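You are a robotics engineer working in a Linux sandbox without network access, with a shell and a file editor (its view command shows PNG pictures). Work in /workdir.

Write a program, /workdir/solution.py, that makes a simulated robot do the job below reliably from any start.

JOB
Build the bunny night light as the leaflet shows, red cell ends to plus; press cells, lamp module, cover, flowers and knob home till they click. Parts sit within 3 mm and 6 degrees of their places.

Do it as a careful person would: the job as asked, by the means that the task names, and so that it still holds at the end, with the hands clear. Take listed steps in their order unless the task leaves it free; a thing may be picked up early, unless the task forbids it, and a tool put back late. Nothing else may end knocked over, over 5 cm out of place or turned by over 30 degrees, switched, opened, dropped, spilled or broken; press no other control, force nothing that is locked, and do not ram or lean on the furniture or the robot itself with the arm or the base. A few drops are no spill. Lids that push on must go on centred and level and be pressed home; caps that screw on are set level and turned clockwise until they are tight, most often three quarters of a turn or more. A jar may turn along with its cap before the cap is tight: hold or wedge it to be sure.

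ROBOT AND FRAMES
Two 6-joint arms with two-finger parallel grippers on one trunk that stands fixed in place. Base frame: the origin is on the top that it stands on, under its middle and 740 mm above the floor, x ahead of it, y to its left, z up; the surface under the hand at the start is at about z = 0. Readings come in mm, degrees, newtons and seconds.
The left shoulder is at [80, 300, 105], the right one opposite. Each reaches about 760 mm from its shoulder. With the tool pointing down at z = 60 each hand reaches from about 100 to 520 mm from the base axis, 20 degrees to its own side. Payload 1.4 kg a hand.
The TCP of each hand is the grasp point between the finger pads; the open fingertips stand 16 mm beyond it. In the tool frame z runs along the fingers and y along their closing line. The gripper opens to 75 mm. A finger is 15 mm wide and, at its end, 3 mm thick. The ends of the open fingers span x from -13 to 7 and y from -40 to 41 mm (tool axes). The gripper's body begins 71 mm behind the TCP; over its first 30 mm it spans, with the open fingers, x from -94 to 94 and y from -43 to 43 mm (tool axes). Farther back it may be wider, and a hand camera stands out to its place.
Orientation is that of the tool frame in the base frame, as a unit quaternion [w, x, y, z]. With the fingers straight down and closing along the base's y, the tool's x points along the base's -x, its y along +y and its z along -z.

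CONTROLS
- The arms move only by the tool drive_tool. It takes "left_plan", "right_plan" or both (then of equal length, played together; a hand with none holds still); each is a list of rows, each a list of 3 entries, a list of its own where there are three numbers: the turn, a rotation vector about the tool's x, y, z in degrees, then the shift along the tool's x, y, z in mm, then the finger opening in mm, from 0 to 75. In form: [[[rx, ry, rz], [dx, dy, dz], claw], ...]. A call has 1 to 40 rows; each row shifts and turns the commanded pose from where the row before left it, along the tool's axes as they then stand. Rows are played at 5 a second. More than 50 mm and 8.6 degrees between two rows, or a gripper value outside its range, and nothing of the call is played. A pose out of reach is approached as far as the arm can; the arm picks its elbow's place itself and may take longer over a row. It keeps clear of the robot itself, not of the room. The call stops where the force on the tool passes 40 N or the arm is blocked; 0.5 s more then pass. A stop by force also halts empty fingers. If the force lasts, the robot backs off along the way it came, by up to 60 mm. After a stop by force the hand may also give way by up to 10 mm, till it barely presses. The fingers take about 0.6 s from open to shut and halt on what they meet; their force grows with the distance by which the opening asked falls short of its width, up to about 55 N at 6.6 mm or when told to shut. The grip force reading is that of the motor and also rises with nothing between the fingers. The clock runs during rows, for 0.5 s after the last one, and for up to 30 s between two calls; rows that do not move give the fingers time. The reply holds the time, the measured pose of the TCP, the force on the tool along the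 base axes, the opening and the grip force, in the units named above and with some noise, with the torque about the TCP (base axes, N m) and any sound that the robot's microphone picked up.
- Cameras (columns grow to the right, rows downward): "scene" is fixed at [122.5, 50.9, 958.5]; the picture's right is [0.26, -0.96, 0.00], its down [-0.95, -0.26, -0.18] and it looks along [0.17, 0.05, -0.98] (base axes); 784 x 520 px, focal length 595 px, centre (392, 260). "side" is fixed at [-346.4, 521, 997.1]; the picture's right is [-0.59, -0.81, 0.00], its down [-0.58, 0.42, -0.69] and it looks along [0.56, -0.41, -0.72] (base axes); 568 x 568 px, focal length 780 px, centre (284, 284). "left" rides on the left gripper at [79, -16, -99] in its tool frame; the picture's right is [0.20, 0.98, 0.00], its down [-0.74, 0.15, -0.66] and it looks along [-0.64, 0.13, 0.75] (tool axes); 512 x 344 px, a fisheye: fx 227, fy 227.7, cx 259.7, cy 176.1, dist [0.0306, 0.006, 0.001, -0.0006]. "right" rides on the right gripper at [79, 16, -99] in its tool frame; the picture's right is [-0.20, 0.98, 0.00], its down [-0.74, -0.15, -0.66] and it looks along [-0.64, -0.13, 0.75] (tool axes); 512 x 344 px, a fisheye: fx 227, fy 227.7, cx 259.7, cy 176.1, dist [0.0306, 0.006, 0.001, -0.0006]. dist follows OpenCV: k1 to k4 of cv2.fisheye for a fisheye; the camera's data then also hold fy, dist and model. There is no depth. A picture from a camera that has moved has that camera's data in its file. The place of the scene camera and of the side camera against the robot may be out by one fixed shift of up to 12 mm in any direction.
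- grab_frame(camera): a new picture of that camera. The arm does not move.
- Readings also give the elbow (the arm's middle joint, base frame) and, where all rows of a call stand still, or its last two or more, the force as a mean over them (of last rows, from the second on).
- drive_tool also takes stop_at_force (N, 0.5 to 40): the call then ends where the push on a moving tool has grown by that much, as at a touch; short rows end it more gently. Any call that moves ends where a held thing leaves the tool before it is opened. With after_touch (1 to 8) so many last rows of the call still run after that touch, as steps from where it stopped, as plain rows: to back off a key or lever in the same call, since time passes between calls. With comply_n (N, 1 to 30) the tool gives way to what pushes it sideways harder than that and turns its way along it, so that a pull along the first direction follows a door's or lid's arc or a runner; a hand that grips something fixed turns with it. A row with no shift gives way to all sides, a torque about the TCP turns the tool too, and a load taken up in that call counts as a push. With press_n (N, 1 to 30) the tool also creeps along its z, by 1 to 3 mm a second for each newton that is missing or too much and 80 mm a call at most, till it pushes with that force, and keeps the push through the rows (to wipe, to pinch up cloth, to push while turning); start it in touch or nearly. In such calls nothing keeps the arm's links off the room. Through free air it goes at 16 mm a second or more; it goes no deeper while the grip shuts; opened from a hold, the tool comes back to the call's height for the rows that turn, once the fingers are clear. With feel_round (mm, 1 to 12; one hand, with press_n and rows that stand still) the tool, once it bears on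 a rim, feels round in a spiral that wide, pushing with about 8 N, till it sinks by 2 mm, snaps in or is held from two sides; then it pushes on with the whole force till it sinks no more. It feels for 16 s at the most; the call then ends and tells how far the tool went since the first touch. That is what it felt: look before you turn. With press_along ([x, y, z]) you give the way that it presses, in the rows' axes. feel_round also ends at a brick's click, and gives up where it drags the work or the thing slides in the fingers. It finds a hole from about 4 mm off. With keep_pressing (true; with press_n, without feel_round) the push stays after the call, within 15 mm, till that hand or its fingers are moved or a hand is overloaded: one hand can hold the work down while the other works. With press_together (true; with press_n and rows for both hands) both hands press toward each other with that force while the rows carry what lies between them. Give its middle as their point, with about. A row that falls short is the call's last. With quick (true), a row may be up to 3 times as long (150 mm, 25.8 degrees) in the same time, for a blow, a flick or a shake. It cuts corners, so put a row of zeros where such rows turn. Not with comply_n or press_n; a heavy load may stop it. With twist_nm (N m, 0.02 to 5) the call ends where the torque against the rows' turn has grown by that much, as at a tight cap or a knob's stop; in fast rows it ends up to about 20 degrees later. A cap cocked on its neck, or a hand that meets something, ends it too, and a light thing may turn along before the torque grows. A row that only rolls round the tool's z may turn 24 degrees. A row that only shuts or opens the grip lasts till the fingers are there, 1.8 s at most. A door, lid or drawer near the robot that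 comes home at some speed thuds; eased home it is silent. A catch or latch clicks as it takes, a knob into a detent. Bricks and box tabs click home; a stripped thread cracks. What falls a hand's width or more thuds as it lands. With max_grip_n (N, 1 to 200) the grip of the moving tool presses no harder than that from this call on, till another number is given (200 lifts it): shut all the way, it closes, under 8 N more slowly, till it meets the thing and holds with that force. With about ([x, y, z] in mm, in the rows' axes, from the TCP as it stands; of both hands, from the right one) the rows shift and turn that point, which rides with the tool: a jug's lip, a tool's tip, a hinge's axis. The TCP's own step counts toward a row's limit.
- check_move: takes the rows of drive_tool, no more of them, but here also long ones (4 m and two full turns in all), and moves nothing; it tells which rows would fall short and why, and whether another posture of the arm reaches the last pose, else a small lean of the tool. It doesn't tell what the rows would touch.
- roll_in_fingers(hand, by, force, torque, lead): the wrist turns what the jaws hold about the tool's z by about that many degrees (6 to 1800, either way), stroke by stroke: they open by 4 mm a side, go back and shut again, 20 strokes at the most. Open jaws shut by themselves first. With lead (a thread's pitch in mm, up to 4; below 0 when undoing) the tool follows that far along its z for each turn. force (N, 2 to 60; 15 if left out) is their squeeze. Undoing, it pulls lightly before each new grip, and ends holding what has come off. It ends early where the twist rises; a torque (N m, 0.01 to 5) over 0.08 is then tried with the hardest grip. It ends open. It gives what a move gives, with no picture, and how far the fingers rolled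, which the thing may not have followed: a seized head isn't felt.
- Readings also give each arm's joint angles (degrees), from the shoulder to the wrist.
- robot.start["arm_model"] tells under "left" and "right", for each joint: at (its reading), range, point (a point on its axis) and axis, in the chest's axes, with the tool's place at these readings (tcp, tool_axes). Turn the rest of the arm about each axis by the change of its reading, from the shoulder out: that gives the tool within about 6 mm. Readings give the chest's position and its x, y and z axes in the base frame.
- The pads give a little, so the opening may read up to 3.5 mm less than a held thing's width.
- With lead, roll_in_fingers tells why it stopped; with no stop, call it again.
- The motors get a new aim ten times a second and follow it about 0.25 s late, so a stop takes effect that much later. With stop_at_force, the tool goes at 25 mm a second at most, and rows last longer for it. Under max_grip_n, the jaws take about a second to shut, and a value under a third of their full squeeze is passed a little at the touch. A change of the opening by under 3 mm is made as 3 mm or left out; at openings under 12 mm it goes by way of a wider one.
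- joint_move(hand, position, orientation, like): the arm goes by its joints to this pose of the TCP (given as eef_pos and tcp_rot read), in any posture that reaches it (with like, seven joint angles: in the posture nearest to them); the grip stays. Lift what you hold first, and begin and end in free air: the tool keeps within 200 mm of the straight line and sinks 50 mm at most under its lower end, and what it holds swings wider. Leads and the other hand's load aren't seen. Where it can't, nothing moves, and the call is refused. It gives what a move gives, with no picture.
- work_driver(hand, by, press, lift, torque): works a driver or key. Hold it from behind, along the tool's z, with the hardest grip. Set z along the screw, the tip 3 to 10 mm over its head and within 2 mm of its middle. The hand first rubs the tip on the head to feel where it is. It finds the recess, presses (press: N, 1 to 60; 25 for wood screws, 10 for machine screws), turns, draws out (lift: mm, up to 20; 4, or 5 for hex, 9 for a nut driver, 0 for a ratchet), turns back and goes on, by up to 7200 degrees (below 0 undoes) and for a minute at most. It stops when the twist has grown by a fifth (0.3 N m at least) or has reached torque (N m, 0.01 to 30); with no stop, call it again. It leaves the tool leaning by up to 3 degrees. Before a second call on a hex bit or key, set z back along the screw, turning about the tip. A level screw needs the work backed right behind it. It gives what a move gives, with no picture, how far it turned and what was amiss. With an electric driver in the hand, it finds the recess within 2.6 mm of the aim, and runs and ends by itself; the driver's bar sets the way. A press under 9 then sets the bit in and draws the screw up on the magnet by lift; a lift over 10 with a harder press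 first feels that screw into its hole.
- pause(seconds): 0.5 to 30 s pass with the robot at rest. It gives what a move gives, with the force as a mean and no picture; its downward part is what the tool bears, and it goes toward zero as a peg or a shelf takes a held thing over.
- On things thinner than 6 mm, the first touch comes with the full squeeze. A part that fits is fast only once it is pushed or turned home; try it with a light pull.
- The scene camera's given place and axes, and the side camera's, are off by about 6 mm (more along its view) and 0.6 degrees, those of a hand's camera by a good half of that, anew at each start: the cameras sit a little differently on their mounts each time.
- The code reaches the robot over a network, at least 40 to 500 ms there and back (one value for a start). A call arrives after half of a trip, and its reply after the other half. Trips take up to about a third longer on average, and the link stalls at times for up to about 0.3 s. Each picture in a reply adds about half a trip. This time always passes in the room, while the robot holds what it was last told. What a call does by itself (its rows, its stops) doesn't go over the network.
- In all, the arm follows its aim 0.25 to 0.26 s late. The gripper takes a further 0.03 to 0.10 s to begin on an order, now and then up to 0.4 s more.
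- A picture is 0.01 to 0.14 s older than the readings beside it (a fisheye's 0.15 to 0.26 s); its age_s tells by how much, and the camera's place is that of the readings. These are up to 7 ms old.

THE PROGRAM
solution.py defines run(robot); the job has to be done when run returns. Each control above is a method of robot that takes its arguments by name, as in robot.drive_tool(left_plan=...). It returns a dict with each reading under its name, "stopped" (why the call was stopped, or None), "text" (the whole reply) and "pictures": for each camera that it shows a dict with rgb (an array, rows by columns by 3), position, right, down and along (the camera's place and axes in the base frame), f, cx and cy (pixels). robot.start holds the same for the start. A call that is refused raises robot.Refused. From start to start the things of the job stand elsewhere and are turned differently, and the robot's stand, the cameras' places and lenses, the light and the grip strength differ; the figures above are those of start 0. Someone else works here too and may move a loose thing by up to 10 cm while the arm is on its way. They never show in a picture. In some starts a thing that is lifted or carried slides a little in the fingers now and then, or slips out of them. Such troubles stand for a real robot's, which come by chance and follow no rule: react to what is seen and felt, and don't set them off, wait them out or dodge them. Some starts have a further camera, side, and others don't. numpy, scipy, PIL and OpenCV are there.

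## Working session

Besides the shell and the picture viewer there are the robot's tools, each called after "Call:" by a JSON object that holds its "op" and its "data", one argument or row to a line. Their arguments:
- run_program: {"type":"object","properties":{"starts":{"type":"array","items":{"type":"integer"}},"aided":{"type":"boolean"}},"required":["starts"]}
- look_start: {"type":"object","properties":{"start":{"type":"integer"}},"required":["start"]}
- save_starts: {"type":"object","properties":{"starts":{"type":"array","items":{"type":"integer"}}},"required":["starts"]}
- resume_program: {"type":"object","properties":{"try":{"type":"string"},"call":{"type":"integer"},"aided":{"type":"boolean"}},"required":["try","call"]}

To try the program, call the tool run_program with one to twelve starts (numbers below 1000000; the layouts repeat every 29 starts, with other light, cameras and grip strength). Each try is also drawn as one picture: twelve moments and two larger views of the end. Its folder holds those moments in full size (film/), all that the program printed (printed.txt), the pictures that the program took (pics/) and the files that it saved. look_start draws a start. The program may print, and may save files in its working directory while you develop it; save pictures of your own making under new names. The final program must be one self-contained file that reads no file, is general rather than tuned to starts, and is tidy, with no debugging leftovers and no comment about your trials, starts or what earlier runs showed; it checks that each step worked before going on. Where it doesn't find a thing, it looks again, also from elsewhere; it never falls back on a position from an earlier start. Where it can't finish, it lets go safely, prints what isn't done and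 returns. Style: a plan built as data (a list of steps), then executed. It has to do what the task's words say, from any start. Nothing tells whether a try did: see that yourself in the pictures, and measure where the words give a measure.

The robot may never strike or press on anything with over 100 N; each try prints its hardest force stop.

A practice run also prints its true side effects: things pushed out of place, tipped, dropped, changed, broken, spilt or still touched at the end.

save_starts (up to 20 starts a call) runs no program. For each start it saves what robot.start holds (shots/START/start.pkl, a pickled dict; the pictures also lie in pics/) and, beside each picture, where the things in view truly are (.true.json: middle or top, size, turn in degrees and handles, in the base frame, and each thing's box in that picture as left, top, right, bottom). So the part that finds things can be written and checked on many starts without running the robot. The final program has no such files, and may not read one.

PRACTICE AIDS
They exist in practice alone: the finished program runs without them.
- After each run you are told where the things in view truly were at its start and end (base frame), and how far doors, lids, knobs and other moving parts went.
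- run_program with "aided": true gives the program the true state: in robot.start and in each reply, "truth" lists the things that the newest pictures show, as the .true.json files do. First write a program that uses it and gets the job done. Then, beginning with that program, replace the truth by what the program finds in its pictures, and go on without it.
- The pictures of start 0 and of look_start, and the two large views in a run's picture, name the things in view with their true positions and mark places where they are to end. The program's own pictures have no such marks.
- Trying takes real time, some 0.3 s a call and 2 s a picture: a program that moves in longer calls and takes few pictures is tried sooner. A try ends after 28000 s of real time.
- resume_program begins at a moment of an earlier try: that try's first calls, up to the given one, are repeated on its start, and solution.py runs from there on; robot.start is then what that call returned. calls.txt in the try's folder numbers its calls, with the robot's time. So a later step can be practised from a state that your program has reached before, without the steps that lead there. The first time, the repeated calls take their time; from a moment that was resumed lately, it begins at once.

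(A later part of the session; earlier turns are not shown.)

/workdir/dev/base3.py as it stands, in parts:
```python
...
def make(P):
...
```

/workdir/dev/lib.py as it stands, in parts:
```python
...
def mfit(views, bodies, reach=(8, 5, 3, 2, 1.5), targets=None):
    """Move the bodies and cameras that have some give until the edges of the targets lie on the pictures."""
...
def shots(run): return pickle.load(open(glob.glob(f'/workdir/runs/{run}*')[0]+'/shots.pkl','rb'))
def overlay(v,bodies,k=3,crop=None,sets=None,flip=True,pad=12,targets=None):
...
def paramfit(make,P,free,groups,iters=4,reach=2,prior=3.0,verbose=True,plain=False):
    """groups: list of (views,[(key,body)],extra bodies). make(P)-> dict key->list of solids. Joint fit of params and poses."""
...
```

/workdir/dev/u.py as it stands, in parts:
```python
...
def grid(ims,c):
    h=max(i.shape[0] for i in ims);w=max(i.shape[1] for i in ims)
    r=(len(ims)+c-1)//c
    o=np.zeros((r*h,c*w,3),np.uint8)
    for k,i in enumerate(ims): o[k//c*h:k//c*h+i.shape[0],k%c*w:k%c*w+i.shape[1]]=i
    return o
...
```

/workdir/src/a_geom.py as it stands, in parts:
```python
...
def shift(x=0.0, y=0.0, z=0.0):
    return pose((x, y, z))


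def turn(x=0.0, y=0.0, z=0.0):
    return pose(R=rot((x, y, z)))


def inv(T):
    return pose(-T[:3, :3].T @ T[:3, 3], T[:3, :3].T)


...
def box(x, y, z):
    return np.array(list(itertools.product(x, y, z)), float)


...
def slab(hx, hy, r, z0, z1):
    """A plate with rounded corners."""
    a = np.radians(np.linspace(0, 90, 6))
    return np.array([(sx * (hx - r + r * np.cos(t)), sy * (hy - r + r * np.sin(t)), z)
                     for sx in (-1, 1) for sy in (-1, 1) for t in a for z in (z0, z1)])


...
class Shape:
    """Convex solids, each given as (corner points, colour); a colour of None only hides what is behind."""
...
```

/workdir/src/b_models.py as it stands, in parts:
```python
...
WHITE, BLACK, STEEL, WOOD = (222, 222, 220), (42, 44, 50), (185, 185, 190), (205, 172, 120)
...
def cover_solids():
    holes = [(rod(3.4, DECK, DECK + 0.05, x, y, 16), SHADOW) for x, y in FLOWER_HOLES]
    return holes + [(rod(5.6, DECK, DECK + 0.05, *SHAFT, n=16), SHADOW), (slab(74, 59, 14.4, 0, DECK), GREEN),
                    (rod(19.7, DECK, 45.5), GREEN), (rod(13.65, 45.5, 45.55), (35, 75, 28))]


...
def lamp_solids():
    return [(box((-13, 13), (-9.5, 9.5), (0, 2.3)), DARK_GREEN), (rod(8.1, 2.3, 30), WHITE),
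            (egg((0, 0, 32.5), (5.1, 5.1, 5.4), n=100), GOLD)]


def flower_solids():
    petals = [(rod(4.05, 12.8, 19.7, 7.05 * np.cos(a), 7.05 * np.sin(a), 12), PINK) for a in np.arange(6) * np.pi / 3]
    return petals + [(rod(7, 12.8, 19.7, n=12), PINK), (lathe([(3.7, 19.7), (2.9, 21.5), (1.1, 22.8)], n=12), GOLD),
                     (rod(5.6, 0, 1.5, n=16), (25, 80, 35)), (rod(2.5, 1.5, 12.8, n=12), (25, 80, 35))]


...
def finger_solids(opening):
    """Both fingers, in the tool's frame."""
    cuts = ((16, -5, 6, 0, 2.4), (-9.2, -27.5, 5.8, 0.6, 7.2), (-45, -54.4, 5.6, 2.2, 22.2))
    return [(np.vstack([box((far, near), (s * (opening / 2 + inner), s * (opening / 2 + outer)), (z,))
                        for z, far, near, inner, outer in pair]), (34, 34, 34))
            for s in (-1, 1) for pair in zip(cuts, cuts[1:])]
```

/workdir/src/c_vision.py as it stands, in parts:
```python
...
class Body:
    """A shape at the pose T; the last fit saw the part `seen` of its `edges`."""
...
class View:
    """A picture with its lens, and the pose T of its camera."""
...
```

```bash
cd /workdir && head -75 runs/009_start0/printed.txt | cut -c1-200
```

```text
left fingers True [ 1.   1.6 -2.7  0.  -0.1 -0.1]
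0 start jump [-1.2  0.7  2.6 -1.7  3.2 -0.2] base0.86 cover0.92 mat1.00
right fingers True [-3.1 -2.4  2.6  0.3 -0.2 -0.1]
1 start jump [ 2.3  0.9  1.8  0.4 -1.2 -0.7] diffuser0.41 cell0.77 lamp0.56 knob0.39 flower0.84 flower0.89 flower0.75 tray1.00
plan (180, 0, 0) 7.4344625720530075
2 over cell jump [-3.4 -0.8 -0.3 -0.1  0.  -0.6] base0.67 diffuser0.30 cell0.65 cell0.69 lamp1.00 knob0.81 flower0.79 flower0.80 flower0.71 tray1.00
3 above jump [-0.8  0.7 -0.2  0.  -0.1  0.3] base0.40 diffuser0.20 cell0.57 cell0.51 lamp1.00 knob0.63 flower0.82 flower0.83 tray0.99
4 at jump [ 0.  -0.2 -0.3 -0.  -0.1 -0.1] base0.00 diffuser0.27 cell0.45 cell0.46 lamp1.00 knob0.82 flower0.69 flower0.81 tray1.00
  miss [-0.6 -0.5 -0.3  0.   0.   0.1]
  width 13.0 54.9
5 shut jump [ 0.3  0.1 -0.2  0.   0.  -0. ] diffuser0.31 cell0.44 cell0.53 lamp0.97 knob0.76 flower0.72 flower0.81 tray1.00
  shifted [-0.1 -0.  -0.  -0.  -0.   0.1] [297.0, -118.0, 16.0] yaw -87.0 tilt 1 z [9.0, 23.0]
  grip err [-0.6  0.1 -0.4 -0.  -0.  -0.1]
6 lifted jump [ 0.4  0.3 -0.1  0.  -0.  -0. ] base0.60 diffuser0.22 cell0.59 lamp1.00 knob0.77 flower0.86 flower0.84 tray0.98
  slide [-0.   0.   0.   0.   0.4  0. ] 0.51 72 13.0 [297.0, -118.0, 40.0] yaw -87.0 tilt 0 z [33.0, 47.0]
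7 over base jump [-0.1 -0.4 -4.4 -0.3 -0.3  0. ] base0.83 mat0.93 tray0.98
8 near base jump [-0.4 -0.4 -1.3 -0.1  0.   0. ] base0.83 mat0.92 tray0.99
9 hover jump [-0.8  0.5 -0.5  0.   0.1  0.1] base0.84 mat0.76 tray0.95
  slide [ 0.1  0.1 -0.   0.1  0.1  0.5] 0.62 74 err [-1.   0.9 20.2  0.1  0.2  0.2]
  peck [ 0.2  2.  20.1] [-0.1  0.6  9.4] seen [-0.4  0.2  8.5  0.4  0.   0.2] [1.4, 1.1, 0.3] [336.0, 30.0, 32.0] yaw -91.0 tilt 1 z [24.0, 39.0]
  F 0 [ 0.6  0.2  6.9  0.4 -0.1 -0.1] [-1.4, -0.8, 1.1]
  F 3 [ 0.7  0.3  5.7  0.3 -0.  -0.1] [-1.2, -1.0, 4.4]
  F 6 [ 0.2  0.6  4.7  0.4  0.  -0.1] [-1.6, 0.5, 7.5]
  F 9 [-0.2  0.8  4.2  0.4 -0.1  0.1] [-1.1, -1.2, 7.6]
  !! 34 ['heard: snap']
  F 12 [0.1 0.6 0.  0.3 0.2 0.1] [-1.6, -2.8, 9.1]
  F 16 [-0.3  0.8 -0.3  0.3  0.3  0.1] [-0.1, -0.3, 16.6]
  F 20 [-0.8  1.  -0.9  0.3  0.4  0.1] [-0.9, -1.6, 17.3]
  F 24 [-1.2  1.2 -1.4  0.3  0.5  0.1] [1.4, -0.1, 24.2]
11 pressed jump [ 1.2 -0.5  2.7 -0.  -0.1 -0. ] base0.84 tray0.94
   [0.1 0.8 1.3 0.3 0.3 0.1] [337.0, 30.0, 25.0] yaw -91.0 tilt 1 z [18.0, 32.0] | base [306.0, 30.0, 29.0] yaw -91.0 tilt 0 z [0.0, 58.0]
12 left jump [-1.4  1.1 -2.1 -0.1 -0.   0.1] base0.72 mat0.98 tray0.99
   [337.0, 30.0, 25.0] yaw -91.0 tilt 1 z [18.0, 32.0]
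plan (180, 0, 0) 14.098360280599536
13 over cell jump [-1.2  0.6  1.9  0.1 -0.2  0.1] base0.65 diffuser0.32 cell0.51 knob0.32 flower0.82 flower0.80 flower0.89 tray0.99
14 above jump [ 0.4 -0.2 -0.3  0.   0.1 -0.1] base0.50 diffuser0.30 cell0.43 knob0.55 flower0.81 flower0.83 flower0.78 tray0.99
15 at jump [ 0.2 -1.  -0.2 -0.  -0.1 -0. ] base0.04 diffuser0.26 cell0.43 knob0.45 flower0.81 flower0.74 tray0.99
  miss [ 0.9 -1.1 -0.9 -0.  -0.3 -0.4]
  width 13.0 55.1
16 shut jump [-0.1 -0.4  0.1 -0.  -0.1 -0. ] base0.11 diffuser0.27 cell0.42 knob0.28 flower0.78 flower0.86 tray0.99
  shifted [ 0.1  0.1 -0.  -0.  -0.   0.5] [343.0, -115.0, 16.0] yaw -86.0 tilt 1 z [9.0, 23.0]
  grip err [-0.2  0.2 -0.7 -0.  -0.1 -0.5]
17 lifted jump [ 0.   0.2  0.1  0.  -0.  -0.1] base0.55 diffuser0.37 knob0.38 flower0.78 flower0.86 flower0.80 tray1.00
  slide [-0.1 -0.  -0.  -0.  -0.1  0.1] 0.51 74 13.0 [341.0, -116.0, 38.0] yaw -87.0 tilt 1 z [31.0, 46.0]
18 over base jump [-1.7  0.7 -2.3 -0.  -0.1  0.1] base0.74 mat0.97 tray0.98
19 near base jump [ 0.1  0.1 -1.2 -0.  -0.1 -0.1] base0.72 mat0.93 tray0.99
20 hover jump [ 0.1 -0.3 -0.2 -0.1 -0.2 -0. ] base0.72 tray0.99
  slide [0.1 0.1 0.1 0.1 0.3 0.9] 0.59 73 err [-0.4 -1.2 18.6 -0.3 -0.1 -0.1]
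  peck [-0.7 -1.3 18. ] [ 0.8  0.8 10.6] seen [ 0.4  1.1 10.1  0.5 -0.1 -0.1] [0.1, -0.3, -0.5] [276.0, 31.0, 33.0] yaw -91.0 tilt 1 z [25.0, 40.0]
  F 0 [ 0.1  1.5  7.4  0.8 -0.4 -0.1] [0.4, 0.5, 2.3]
  F 3 [ 0.3  1.4  6.6  0.6 -0.1 -0.2] [-0.9, -1.4, 3.1]
  F 6 [-0.6  1.7  5.5  0.5  0.1 -0.1] [0.1, 1.2, 6.0]
  !! 74 ['heard: snap']
  F 9 [-0.4  1.6  1.6  0.5  0.1 -0.3] [0.2, 1.7, 10.9]
  F 12 [-0.3  1.6  1.2  0.5  0.2 -0.3] [-0.9, -0.9, 10.5]
  F 16 [-0.7  1.8  0.8  0.5  0.3 -0.3] [-1.5, -1.2, 13.3]
  F 20 [-1.   1.8  0.5  0.5  0.5 -0.2] [0.0, -1.7, 16.7]
  F 24 [-1.2  2.  -0.2  0.5  0.6 -0.2] [-1.7, -0.4, 22.3]
22 pressed jump [ 1.  -1.3  2.1  0.1 -0.4  0.1] base0.74 tray1.00
   [-0.1  0.7  1.9  0.5  0.2 -0. ] [275.0, 31.0, 25.0] yaw -92.0 tilt 0 z [18.0, 32.0] | base [306.0, 31.0, 29.0] yaw -91.0 tilt 0 z [0.0, 58.0]
23 left jump [-1.1  1.  -2.8  0.1  0.1  0.1] base0.66 mat1.00 tray1.00
   [275.0, 31.0, 25.0] yaw -92.0 tilt 0 z [18.0, 32.0]
plan (45, 0, 0) 13.237743165064657
24 over lamp jump [-1.  -1.   3.5  0.  -0.5  0.1] diffuser0.40 lamp0.92 knob0.68 flower0.82 flower0.83 flower0.68 tray1.00
25 above jump [-0.2 -0.1  0.1  0.  -0.2  0. ] diffuser0.17 lamp0.94 knob0.73 flower0.73 flower0.84 flower0.74 tray1.00
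26 at jump [-0.2 -1.2  0.   0.1 -0.  -0.1] lamp0.82 knob0.71 flower0.76 flower0.75 tray1.00
  miss [-0.1 -0.8 -0.2  0.1  0.1 -0.1]
  width 14.3 55.1
27 shut jump [ 0.4  0.   0.   0.1 -0.1 -0. ] diffuser0.26 lamp0.79 knob0.65 flower0.75 flower0.80 tray1.00
  shifted [-0.2 -0.8  0.   0.   0.  -0.1] [318.0, -212.0, 25.0] yaw -87.0 tilt 1 z [2.0, 48.0]
  grip err [-0.   0.  -0.1 -0.1 -0.3 -0. ]
28 lifted jump [ 0.1 -0.4  0.3  0.  -0.2 -0.1] diffuser0.49 knob0.68 flower0.76 flower0.87 flower0.81 tray1.00
  slide [ 0.1 -0.1  0.   0.   0.3  0.7] 0.68 90 14.3 [317.0, -212.0, 50.0] yaw -87.0 tilt 1 z [27.0, 73.0]
29 over base jump [ 0.1 -0.4 -2.  -0.4 -0.4 -0.1] base0.85 cover1.00 mat0.99 tray0.99
30 near base jump [-1.2  0.9 -0.5 -0.2 -0.1  0.1] base0.79 cover1.00 mat0.99 tray1.00
```

View /workdir/runs/009_start0/film.png

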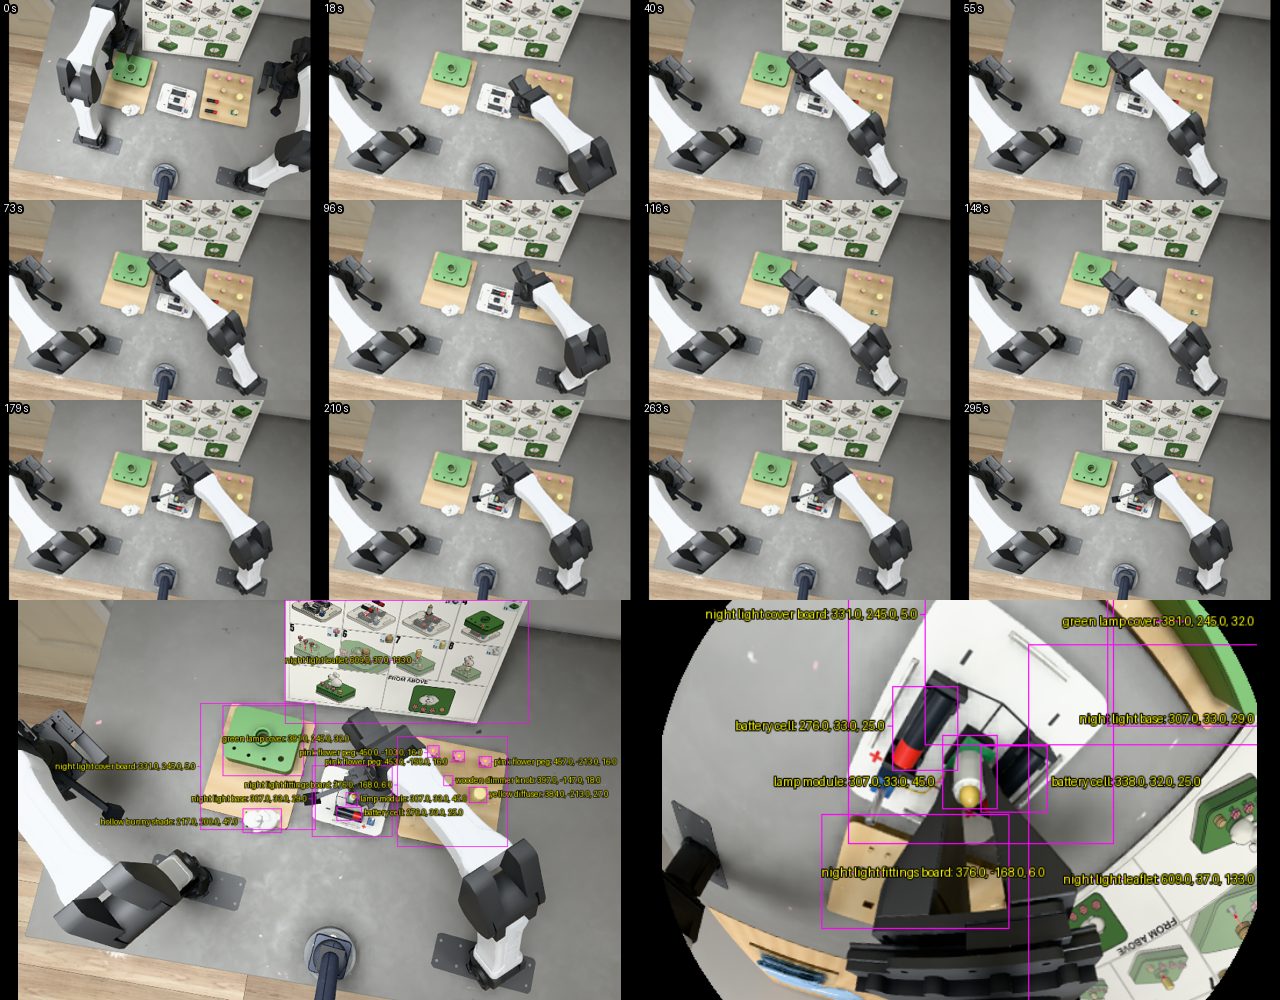

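```bash
cd /workdir/dev && cat > base4.py <<'E'
from base3 import *
import base3
P=pickle.load(open('base3.pkl','rb'))[0];P['h']=17;P['st']=58;print({k:round(v,2) for k,v in P.items()})
L=shots('009')['views'];G=[]
SH={'tray':Shape([(slab(100,110,8,0,9),WOOD)]),'mat':Shape([(slab(95,120,8,0,9),WOOD)]),'cover':Shape(cover_solids()),'lamp':Shape(lamp_solids()),'flower':Shape(flower_solids())}
for i in(0,2,3,6,7,8,9):
    s=L[i];v=View(s['pic'],[3,3,3,1,1,1]);v.T=v.prior=s['T'];a=s['arm']
    v.screens=[(Shape([(p,None) for p,_ in finger_solids(a['width'])]+[(box((-70, 6), (-65, 65), (-45, -100)),None)]),inv(a['mount']))]
    kb=[(n,Body(SH[n],T,[1,1,.01,.01,.01,.5])) for n,T,se,e in s['things'] if n in SH]+[('base',Body(Shape(make(P)['base']),shift(306,31)@turn(z=-91),[1,1,.01,.01,.01,.5]))]
    mfit([v],[b for k,b in kb],(5,4,3,2));G.append(([v],kb,[]))
SOL={'tray':[(slab(100,110,8,0,9),WOOD)],'mat':[(slab(95,120,8,0,9),WOOD)],'cover':cover_solids(),'lamp':lamp_solids(),'flower':flower_solids()}
paramfit(lambda P:dict(make(P),**SOL),P,['h','st','hf','hh','sh','ph'],G,iters=5,reach=2)
sv(grid([overlay(G[i][0][0],[b for k,b in G[i][1]],3,targets=[G[i][1][-1][1]]) for i in(0,1,3,4)],2))
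E
python base4.py
```

```text
{'cr': 16.0, 'h': 17, 'y1': 31.1, 'x1': 29.81, 'hw': 10.42, 'hf': 0.91, 'wt': 3.75, 'hh': 16.06, 'sl': 12.81, 'sw': 9.27, 'sh': 9.68, 'px': 48.22, 'py': -34.09, 'pw': 6.68, 'ph': 11.6, 'sr': 2.8, 'st': 58, 'c0': 16.18, 'c1': 21.93, 'd0': 7.62, 'd1': 10.25, 'ch': 11.03, 'mx': -44.37, 'ax': 44.49, 'ay': 31.06, 'bx': 36.89, 'by': -46.75, 'k0': -34.15, 'k1': -30.28, 'r0': 37.2, 'r1': 36.19, 'wz': 0.64}
0 n 4349 mad 0.217 seen 0.826 step 1.4
1 n 4456 mad 0.209 seen 0.823 step 0.58
2 n 4440 mad 0.213 seen 0.831 step 0.38
3 n 4437 mad 0.208 seen 0.833 step 0.21
4 n 4438 mad 0.207 seen 0.834 step 0.08
h=14.53(0.33), st=57.08(0.48), hf=0.13(0.17), hh=16.46(0.11), sh=10.05(0.13), ph=12.44(0.31)
```

View /workdir/dev/v.png

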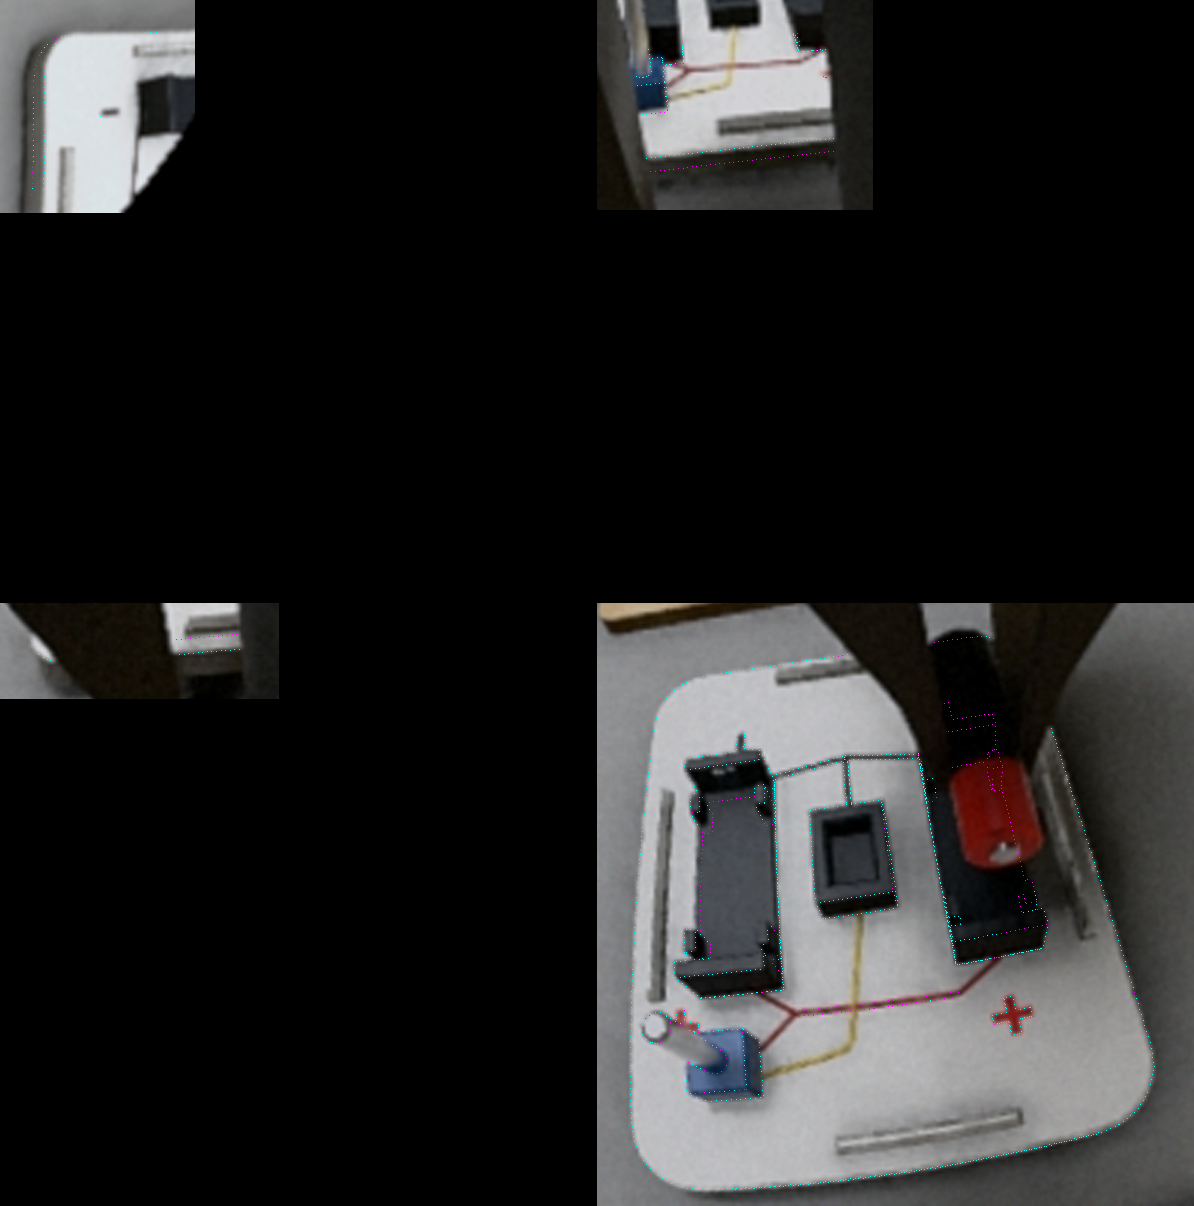

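```bash
cd /workdir && ls && wc -l src/*.py dev/*.py && cat src/a_geom.py src/b_models.py
```

```text
__pycache__
dev
mk.sh
pics
runs
shots
solution.py
src
start0
  176 src/a_geom.py
   73 src/b_models.py
  268 src/c_vision.py
   81 src/d_chain.py
  167 src/e_arm.py
   82 src/f_bench.py
   23 dev/base0.py
   22 dev/base1.py
    8 dev/base2.py
   35 dev/base3.py
   13 dev/base4.py
   25 dev/cal.py
   57 dev/e1.py
   85 dev/e2.py
   35 dev/fing.py
   23 dev/fing2.py
   36 dev/fing3.py
   38 dev/fit1.py
   32 dev/fit2.py
   11 dev/fr.py
    7 dev/fr2.py
   39 dev/head0.py
   62 dev/head1.py
   25 dev/hook.py
   44 dev/kin.py
   33 dev/lay.py
   15 dev/leaf.py
  114 dev/lib.py
   12 dev/mont.py
    9 dev/t.py
    9 dev/tr.py
   28 dev/u.py
 1687 total
import itertools

import cv2
import numpy as np
from scipy.spatial import ConvexHull

# ----------------------------------------------------------------------------
# Geometry. Poses are 4x4 matrices; lengths are in mm, angles in degrees.
# ----------------------------------------------------------------------------

UP = np.array([0.0, 0.0, 1.0])


def norm(v):
    return float(np.linalg.norm(v))


def unit(v):
    v = np.asarray(v, float)
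    return v / np.maximum(np.linalg.norm(v, axis=-1, keepdims=True), 1e-12)


def wrap(angle, period=360.0):
    return (angle + period / 2) % period - period / 2


def rot(vector):
    """The rotation matrix of a rotation vector."""
    return cv2.Rodrigues(np.radians(np.asarray(vector, float)))[0]


def rotvec(R):
    """The rotation vector of a rotation matrix."""
    v = np.array([R[2, 1] - R[1, 2], R[0, 2] - R[2, 0], R[1, 0] - R[0, 1]]) / 2
    s, c = norm(v), (np.trace(R[:3, :3]) - 1) / 2
    if s < 1e-4 and c < 0:
        return np.degrees(cv2.Rodrigues(np.ascontiguousarray(R[:3, :3]))[0].ravel())
    return np.degrees(v * (np.arctan2(s, c) / s if s > 1e-9 else 1.0))


def pose(p=(0, 0, 0), R=None):
    T = np.eye(4)
    T[:3, 3] = p
    if R is not None:
        T[:3, :3] = R
    return T


def shift(x=0.0, y=0.0, z=0.0):
    return pose((x, y, z))


def turn(x=0.0, y=0.0, z=0.0):
    return pose(R=rot((x, y, z)))


def inv(T):
    return pose(-T[:3, :3].T @ T[:3, 3], T[:3, :3].T)


def apply(T, points):
    return np.asarray(points, float) @ T[:3, :3].T + T[:3, 3]


def nudge(T, d):
    """T shifted by d[:3] and turned about its own origin by d[3:], both along the base axes."""
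    return pose(T[:3, 3] + d[:3], rot(d[3:]) @ T[:3, :3])


def gap(A, B):
    """The nudge that takes A to B."""
    return np.r_[B[:3, 3] - A[:3, 3], rotvec(B[:3, :3] @ A[:3, :3].T)]


def yaw_of(T):
    return float(np.degrees(np.arctan2(T[1, 0] - T[0, 1], T[0, 0] + T[1, 1])))


def tilt_of(T):
    return float(np.degrees(np.arccos(np.clip(T[2, 2], -1, 1))))


def from_quaternion(q):
    w, v = q[0], np.array(q[1:], float)
    return rot(unit(v) * 2 * np.degrees(np.arctan2(norm(v), w)))


# ----------------------------------------------------------------------------
# Shapes: every thing is a set of coloured convex solids.
# ----------------------------------------------------------------------------

def box(x, y, z):
    return np.array(list(itertools.product(x, y, z)), float)


def lathe(profile, x=0.0, y=0.0, n=24):
    """A solid of revolution about z, from (radius, height) pairs."""
    a = np.arange(n) * 2 * np.pi / n
    grow = 1 + (np.pi / n) ** 2 / 3
    return np.vstack([np.c_[x + grow * r * np.cos(a), y + grow * r * np.sin(a), np.full(n, z)]
                      for r, z in profile])


def rod(r, z0, z1, x=0.0, y=0.0, n=24):
    return lathe([(r, z0), (r, z1)], x, y, n)


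def slab(hx, hy, r, z0, z1):
    """A plate with rounded corners."""
    a = np.radians(np.linspace(0, 90, 6))
    return np.array([(sx * (hx - r + r * np.cos(t)), sy * (hy - r + r * np.sin(t)), z)
                     for sx in (-1, 1) for sy in (-1, 1) for t in a for z in (z0, z1)])


def egg(centre, radii, lean=(0, 0, 0), n=160):
    k = np.arange(n) + 0.5
    z, a = 1 - 2 * k / n, k * np.pi * (3 - 5 ** 0.5)
    ball = np.c_[np.sqrt(1 - z * z) * np.cos(a), np.sqrt(1 - z * z) * np.sin(a), z] * (1 + 2.0 / n)
    return ball * radii @ rot(lean).T + centre


def stroke(a, b, width, z0, z1):
    """A flat bar from a to b."""
    a, b = np.array(a, float), np.array(b, float)
    side = unit([a[1] - b[1], b[0] - a[0]]) * width / 2
    return np.array([(*(p + s * side), z) for p in (a, b) for s in (-1, 1) for z in (z0, z1)])


class Shape:
    """Convex solids, each given as (corner points, colour); a colour of None only hides what is behind."""

    def __init__(self, solids, plain=False):
        self.plain = plain  # only its silhouette can be relied on
        self.solids, ends, faces, owner = [], [], [], []
        for k, (points, colour) in enumerate(solids):
            hull = ConvexHull(points)
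            planes = hull.equations[np.unique(hull.equations.round(4), axis=0, return_index=True)[1]]
            centre = (points.min(0) + points.max(0)) / 2
            self.solids.append((planes, centre, np.linalg.norm(points - centre, axis=1).max(), colour))
            i, j = np.nonzero(hull.neighbors > np.arange(len(hull.simplices))[:, None])
            pair = np.stack([hull.equations[i], hull.equations[hull.neighbors[i, j]]], 1)
            real = (pair[:, 0, :3] * pair[:, 1, :3]).sum(1) < 1 - 1e-7
            ends.append(points[np.c_[hull.simplices[i, (j + 1) % 3], hull.simplices[i, (j + 2) % 3]]][real])
            faces.append(pair[real])
            owner.append(np.full(real.sum(), k))
        self.ends, self.faces, self.owner = np.vstack(ends), np.vstack(faces), np.concatenate(owner)
        self.sharp = (self.faces[:, 0, :3] * self.faces[:, 1, :3]).sum(1) < 0.6
        self.points = np.vstack([points for points, _ in solids])

    def outline(self, eye, step):
        """Points, tangents and solids of the edges that face the eye, `step` radians apart."""
        front = self.faces[..., :3] @ eye + self.faces[..., 3] > 0
        keep = (front[:, 0] != front[:, 1]) | (front[:, 0] & self.sharp)
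        a, b = self.ends[keep, 0], self.ends[keep, 1]
        length = np.linalg.norm(unit(b - eye) - unit(a - eye), axis=1) + 1e-12
        total = np.cumsum(length)
        s = np.arange(step / 2, total[-1], step)
        i = np.searchsorted(total, s)
        return b[i] + (a - b)[i] * ((total[i] - s) / length[i])[:, None], unit(b - a)[i], self.owner[keep][i]

    def cast(self, eye, rays):
        """For each ray: the distance to the first solid that it meets, that solid, and its normal there."""
        depth, which, normal = np.full(len(rays), np.inf), np.full(len(rays), -1), np.zeros((len(rays), 3))
        for k, (planes, centre, radius, _) in enumerate(self.solids):
            along = rays @ (centre - eye)
            near = np.nonzero((norm(centre - eye) ** 2 - along ** 2 < radius ** 2) & (along > -radius))[0]
            if not len(near):
                continue
            slope = rays[near] @ planes[:, :3].T
            t = -(planes[:, :3] @ eye + planes[:, 3]) / np.where(slope == 0, 1e-12, slope)
            entries = np.where(slope < 0, t, -np.inf)
            face = entries.argmax(1)
            t_in = entries[np.arange(len(near)), face]
            hit = (t_in > 0) & (t_in < np.where(slope < 0, np.inf, t).min(1)) & (t_in < depth[near])
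            depth[near[hit]], which[near[hit]], normal[near[hit]] = t_in[hit], k, planes[face[hit], :3]
        return depth, which, normal


# ----------------------------------------------------------------------------
# The kit. A thing's origin is the middle of the face that it stands on.
# ----------------------------------------------------------------------------

WHITE, BLACK, STEEL, WOOD = (222, 222, 220), (42, 44, 50), (185, 185, 190), (205, 172, 120)
RED, BLUE, PINK, GOLD = (200, 42, 42), (50, 105, 175), (220, 115, 160), (215, 178, 60)
GREEN, DARK_GREEN, SHADOW = (85, 150, 75), (28, 100, 48), (28, 42, 24)

PLATE = 14.0  # the height of the base's plate
DECK = 32.0  # the height of the cover's top
BOARD = 9.0  # the height of the boards that the parts come on
HOLDERS = (31.0, -31.0)
SHAFT = (48.0, -34.2)
FLOWER_HOLES = ((-52.0, -36.1), (-19.0, -43.2), (14.0, -43.2))


def base_solids():
    solids = []
    for y in HOLDERS:
        wide = (y - 10.4, y + 10.4)
        solids += [(box((-29.8, 29.8), wide, (0, 1)), BLACK), (box((-48.9, -39.9), (y - 1.1, y + 1.1), (0, 0.2)), BLACK)]
        for s in (-1, 1):
            solids.append((box((s * 26.05, s * 29.8), wide, (0, 16)), BLACK))
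            solids += [(box((s * 16.2, s * 21.9), (y + t * 7.6, y + t * 10.25), (0, 11)), BLACK) for t in (-1, 1)]
    for x, y in ((44.5, 31.1), (36.9, -46.75)):
        solids += [(box((x - a, x + a), (y - b, y + b), (0, 0.2)), RED) for a, b in ((4.5, 1.1), (1.1, 4.5))]
    solids += [(stroke((-34.15, 0), end, 1.3, 0.5, 0.8), (60, 60, 60)) for end in ((-30.3, 25), (-30.3, -25), (-12, 0))]
    solids += [(stroke((37.2, 20), (36.2, -18), 1.3, 0.5, 0.8), RED),
               (box((-12.8, 12.8), (-9.3, 9.3), (0, 9.7)), BLACK),
               (box((-6.7, 6.7), (-6.7, 6.7), (0, 11.6)) + (*SHAFT, 0), BLUE),
               (rod(2.8, 11.6, 44, *SHAFT, n=12), STEEL),
               (slab(75, 60, 16, -6, 0), WHITE)]
    return [(points + (0, 0, PLATE), colour) for points, colour in solids]


def cover_solids():
    holes = [(rod(3.4, DECK, DECK + 0.05, x, y, 16), SHADOW) for x, y in FLOWER_HOLES]
    return holes + [(rod(5.6, DECK, DECK + 0.05, *SHAFT, n=16), SHADOW), (slab(74, 59, 14.4, 0, DECK), GREEN),
                    (rod(19.7, DECK, 45.5), GREEN), (rod(13.65, 45.5, 45.55), (35, 75, 28))]


def cell_solids():
    parts = ((6.8, -24.8, 8.9, 24, BLACK), (6.8, 8.9, 23.7, 24, RED), (2.6, 23.7, 25, 12, STEEL))
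    return [(rod(r, a, b, n=n)[:, [2, 0, 1]] + (0, 0, 7), colour) for r, a, b, n, colour in parts]


def lamp_solids():
    return [(box((-13, 13), (-9.5, 9.5), (0, 2.3)), DARK_GREEN), (rod(8.1, 2.3, 30), WHITE),
            (egg((0, 0, 32.5), (5.1, 5.1, 5.4), n=100), GOLD)]


def flower_solids():
    petals = [(rod(4.05, 12.8, 19.7, 7.05 * np.cos(a), 7.05 * np.sin(a), 12), PINK) for a in np.arange(6) * np.pi / 3]
    return petals + [(rod(7, 12.8, 19.7, n=12), PINK), (lathe([(3.7, 19.7), (2.9, 21.5), (1.1, 22.8)], n=12), GOLD),
                     (rod(5.6, 0, 1.5, n=16), (25, 80, 35)), (rod(2.5, 1.5, 12.8, n=12), (25, 80, 35))]


def knob_solids():
    return [(rod(11, 0, 16.4), (192, 162, 114))]


def diffuser_solids():
    return [(lathe([(13, 0), (13, 31.5), (11.6, 34.5)]), (222, 212, 140))]


def finger_solids(opening):
    """Both fingers, in the tool's frame."""
    cuts = ((16, -5, 6, 0, 2.4), (-9.2, -27.5, 5.8, 0.6, 7.2), (-45, -54.4, 5.6, 2.2, 22.2))
    return [(np.vstack([box((far, near), (s * (opening / 2 + inner), s * (opening / 2 + outer)), (z,))
                        for z, far, near, inner, outer in pair]), (34, 34, 34))
            for s in (-1, 1) for pair in zip(cuts, cuts[1:])]
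```

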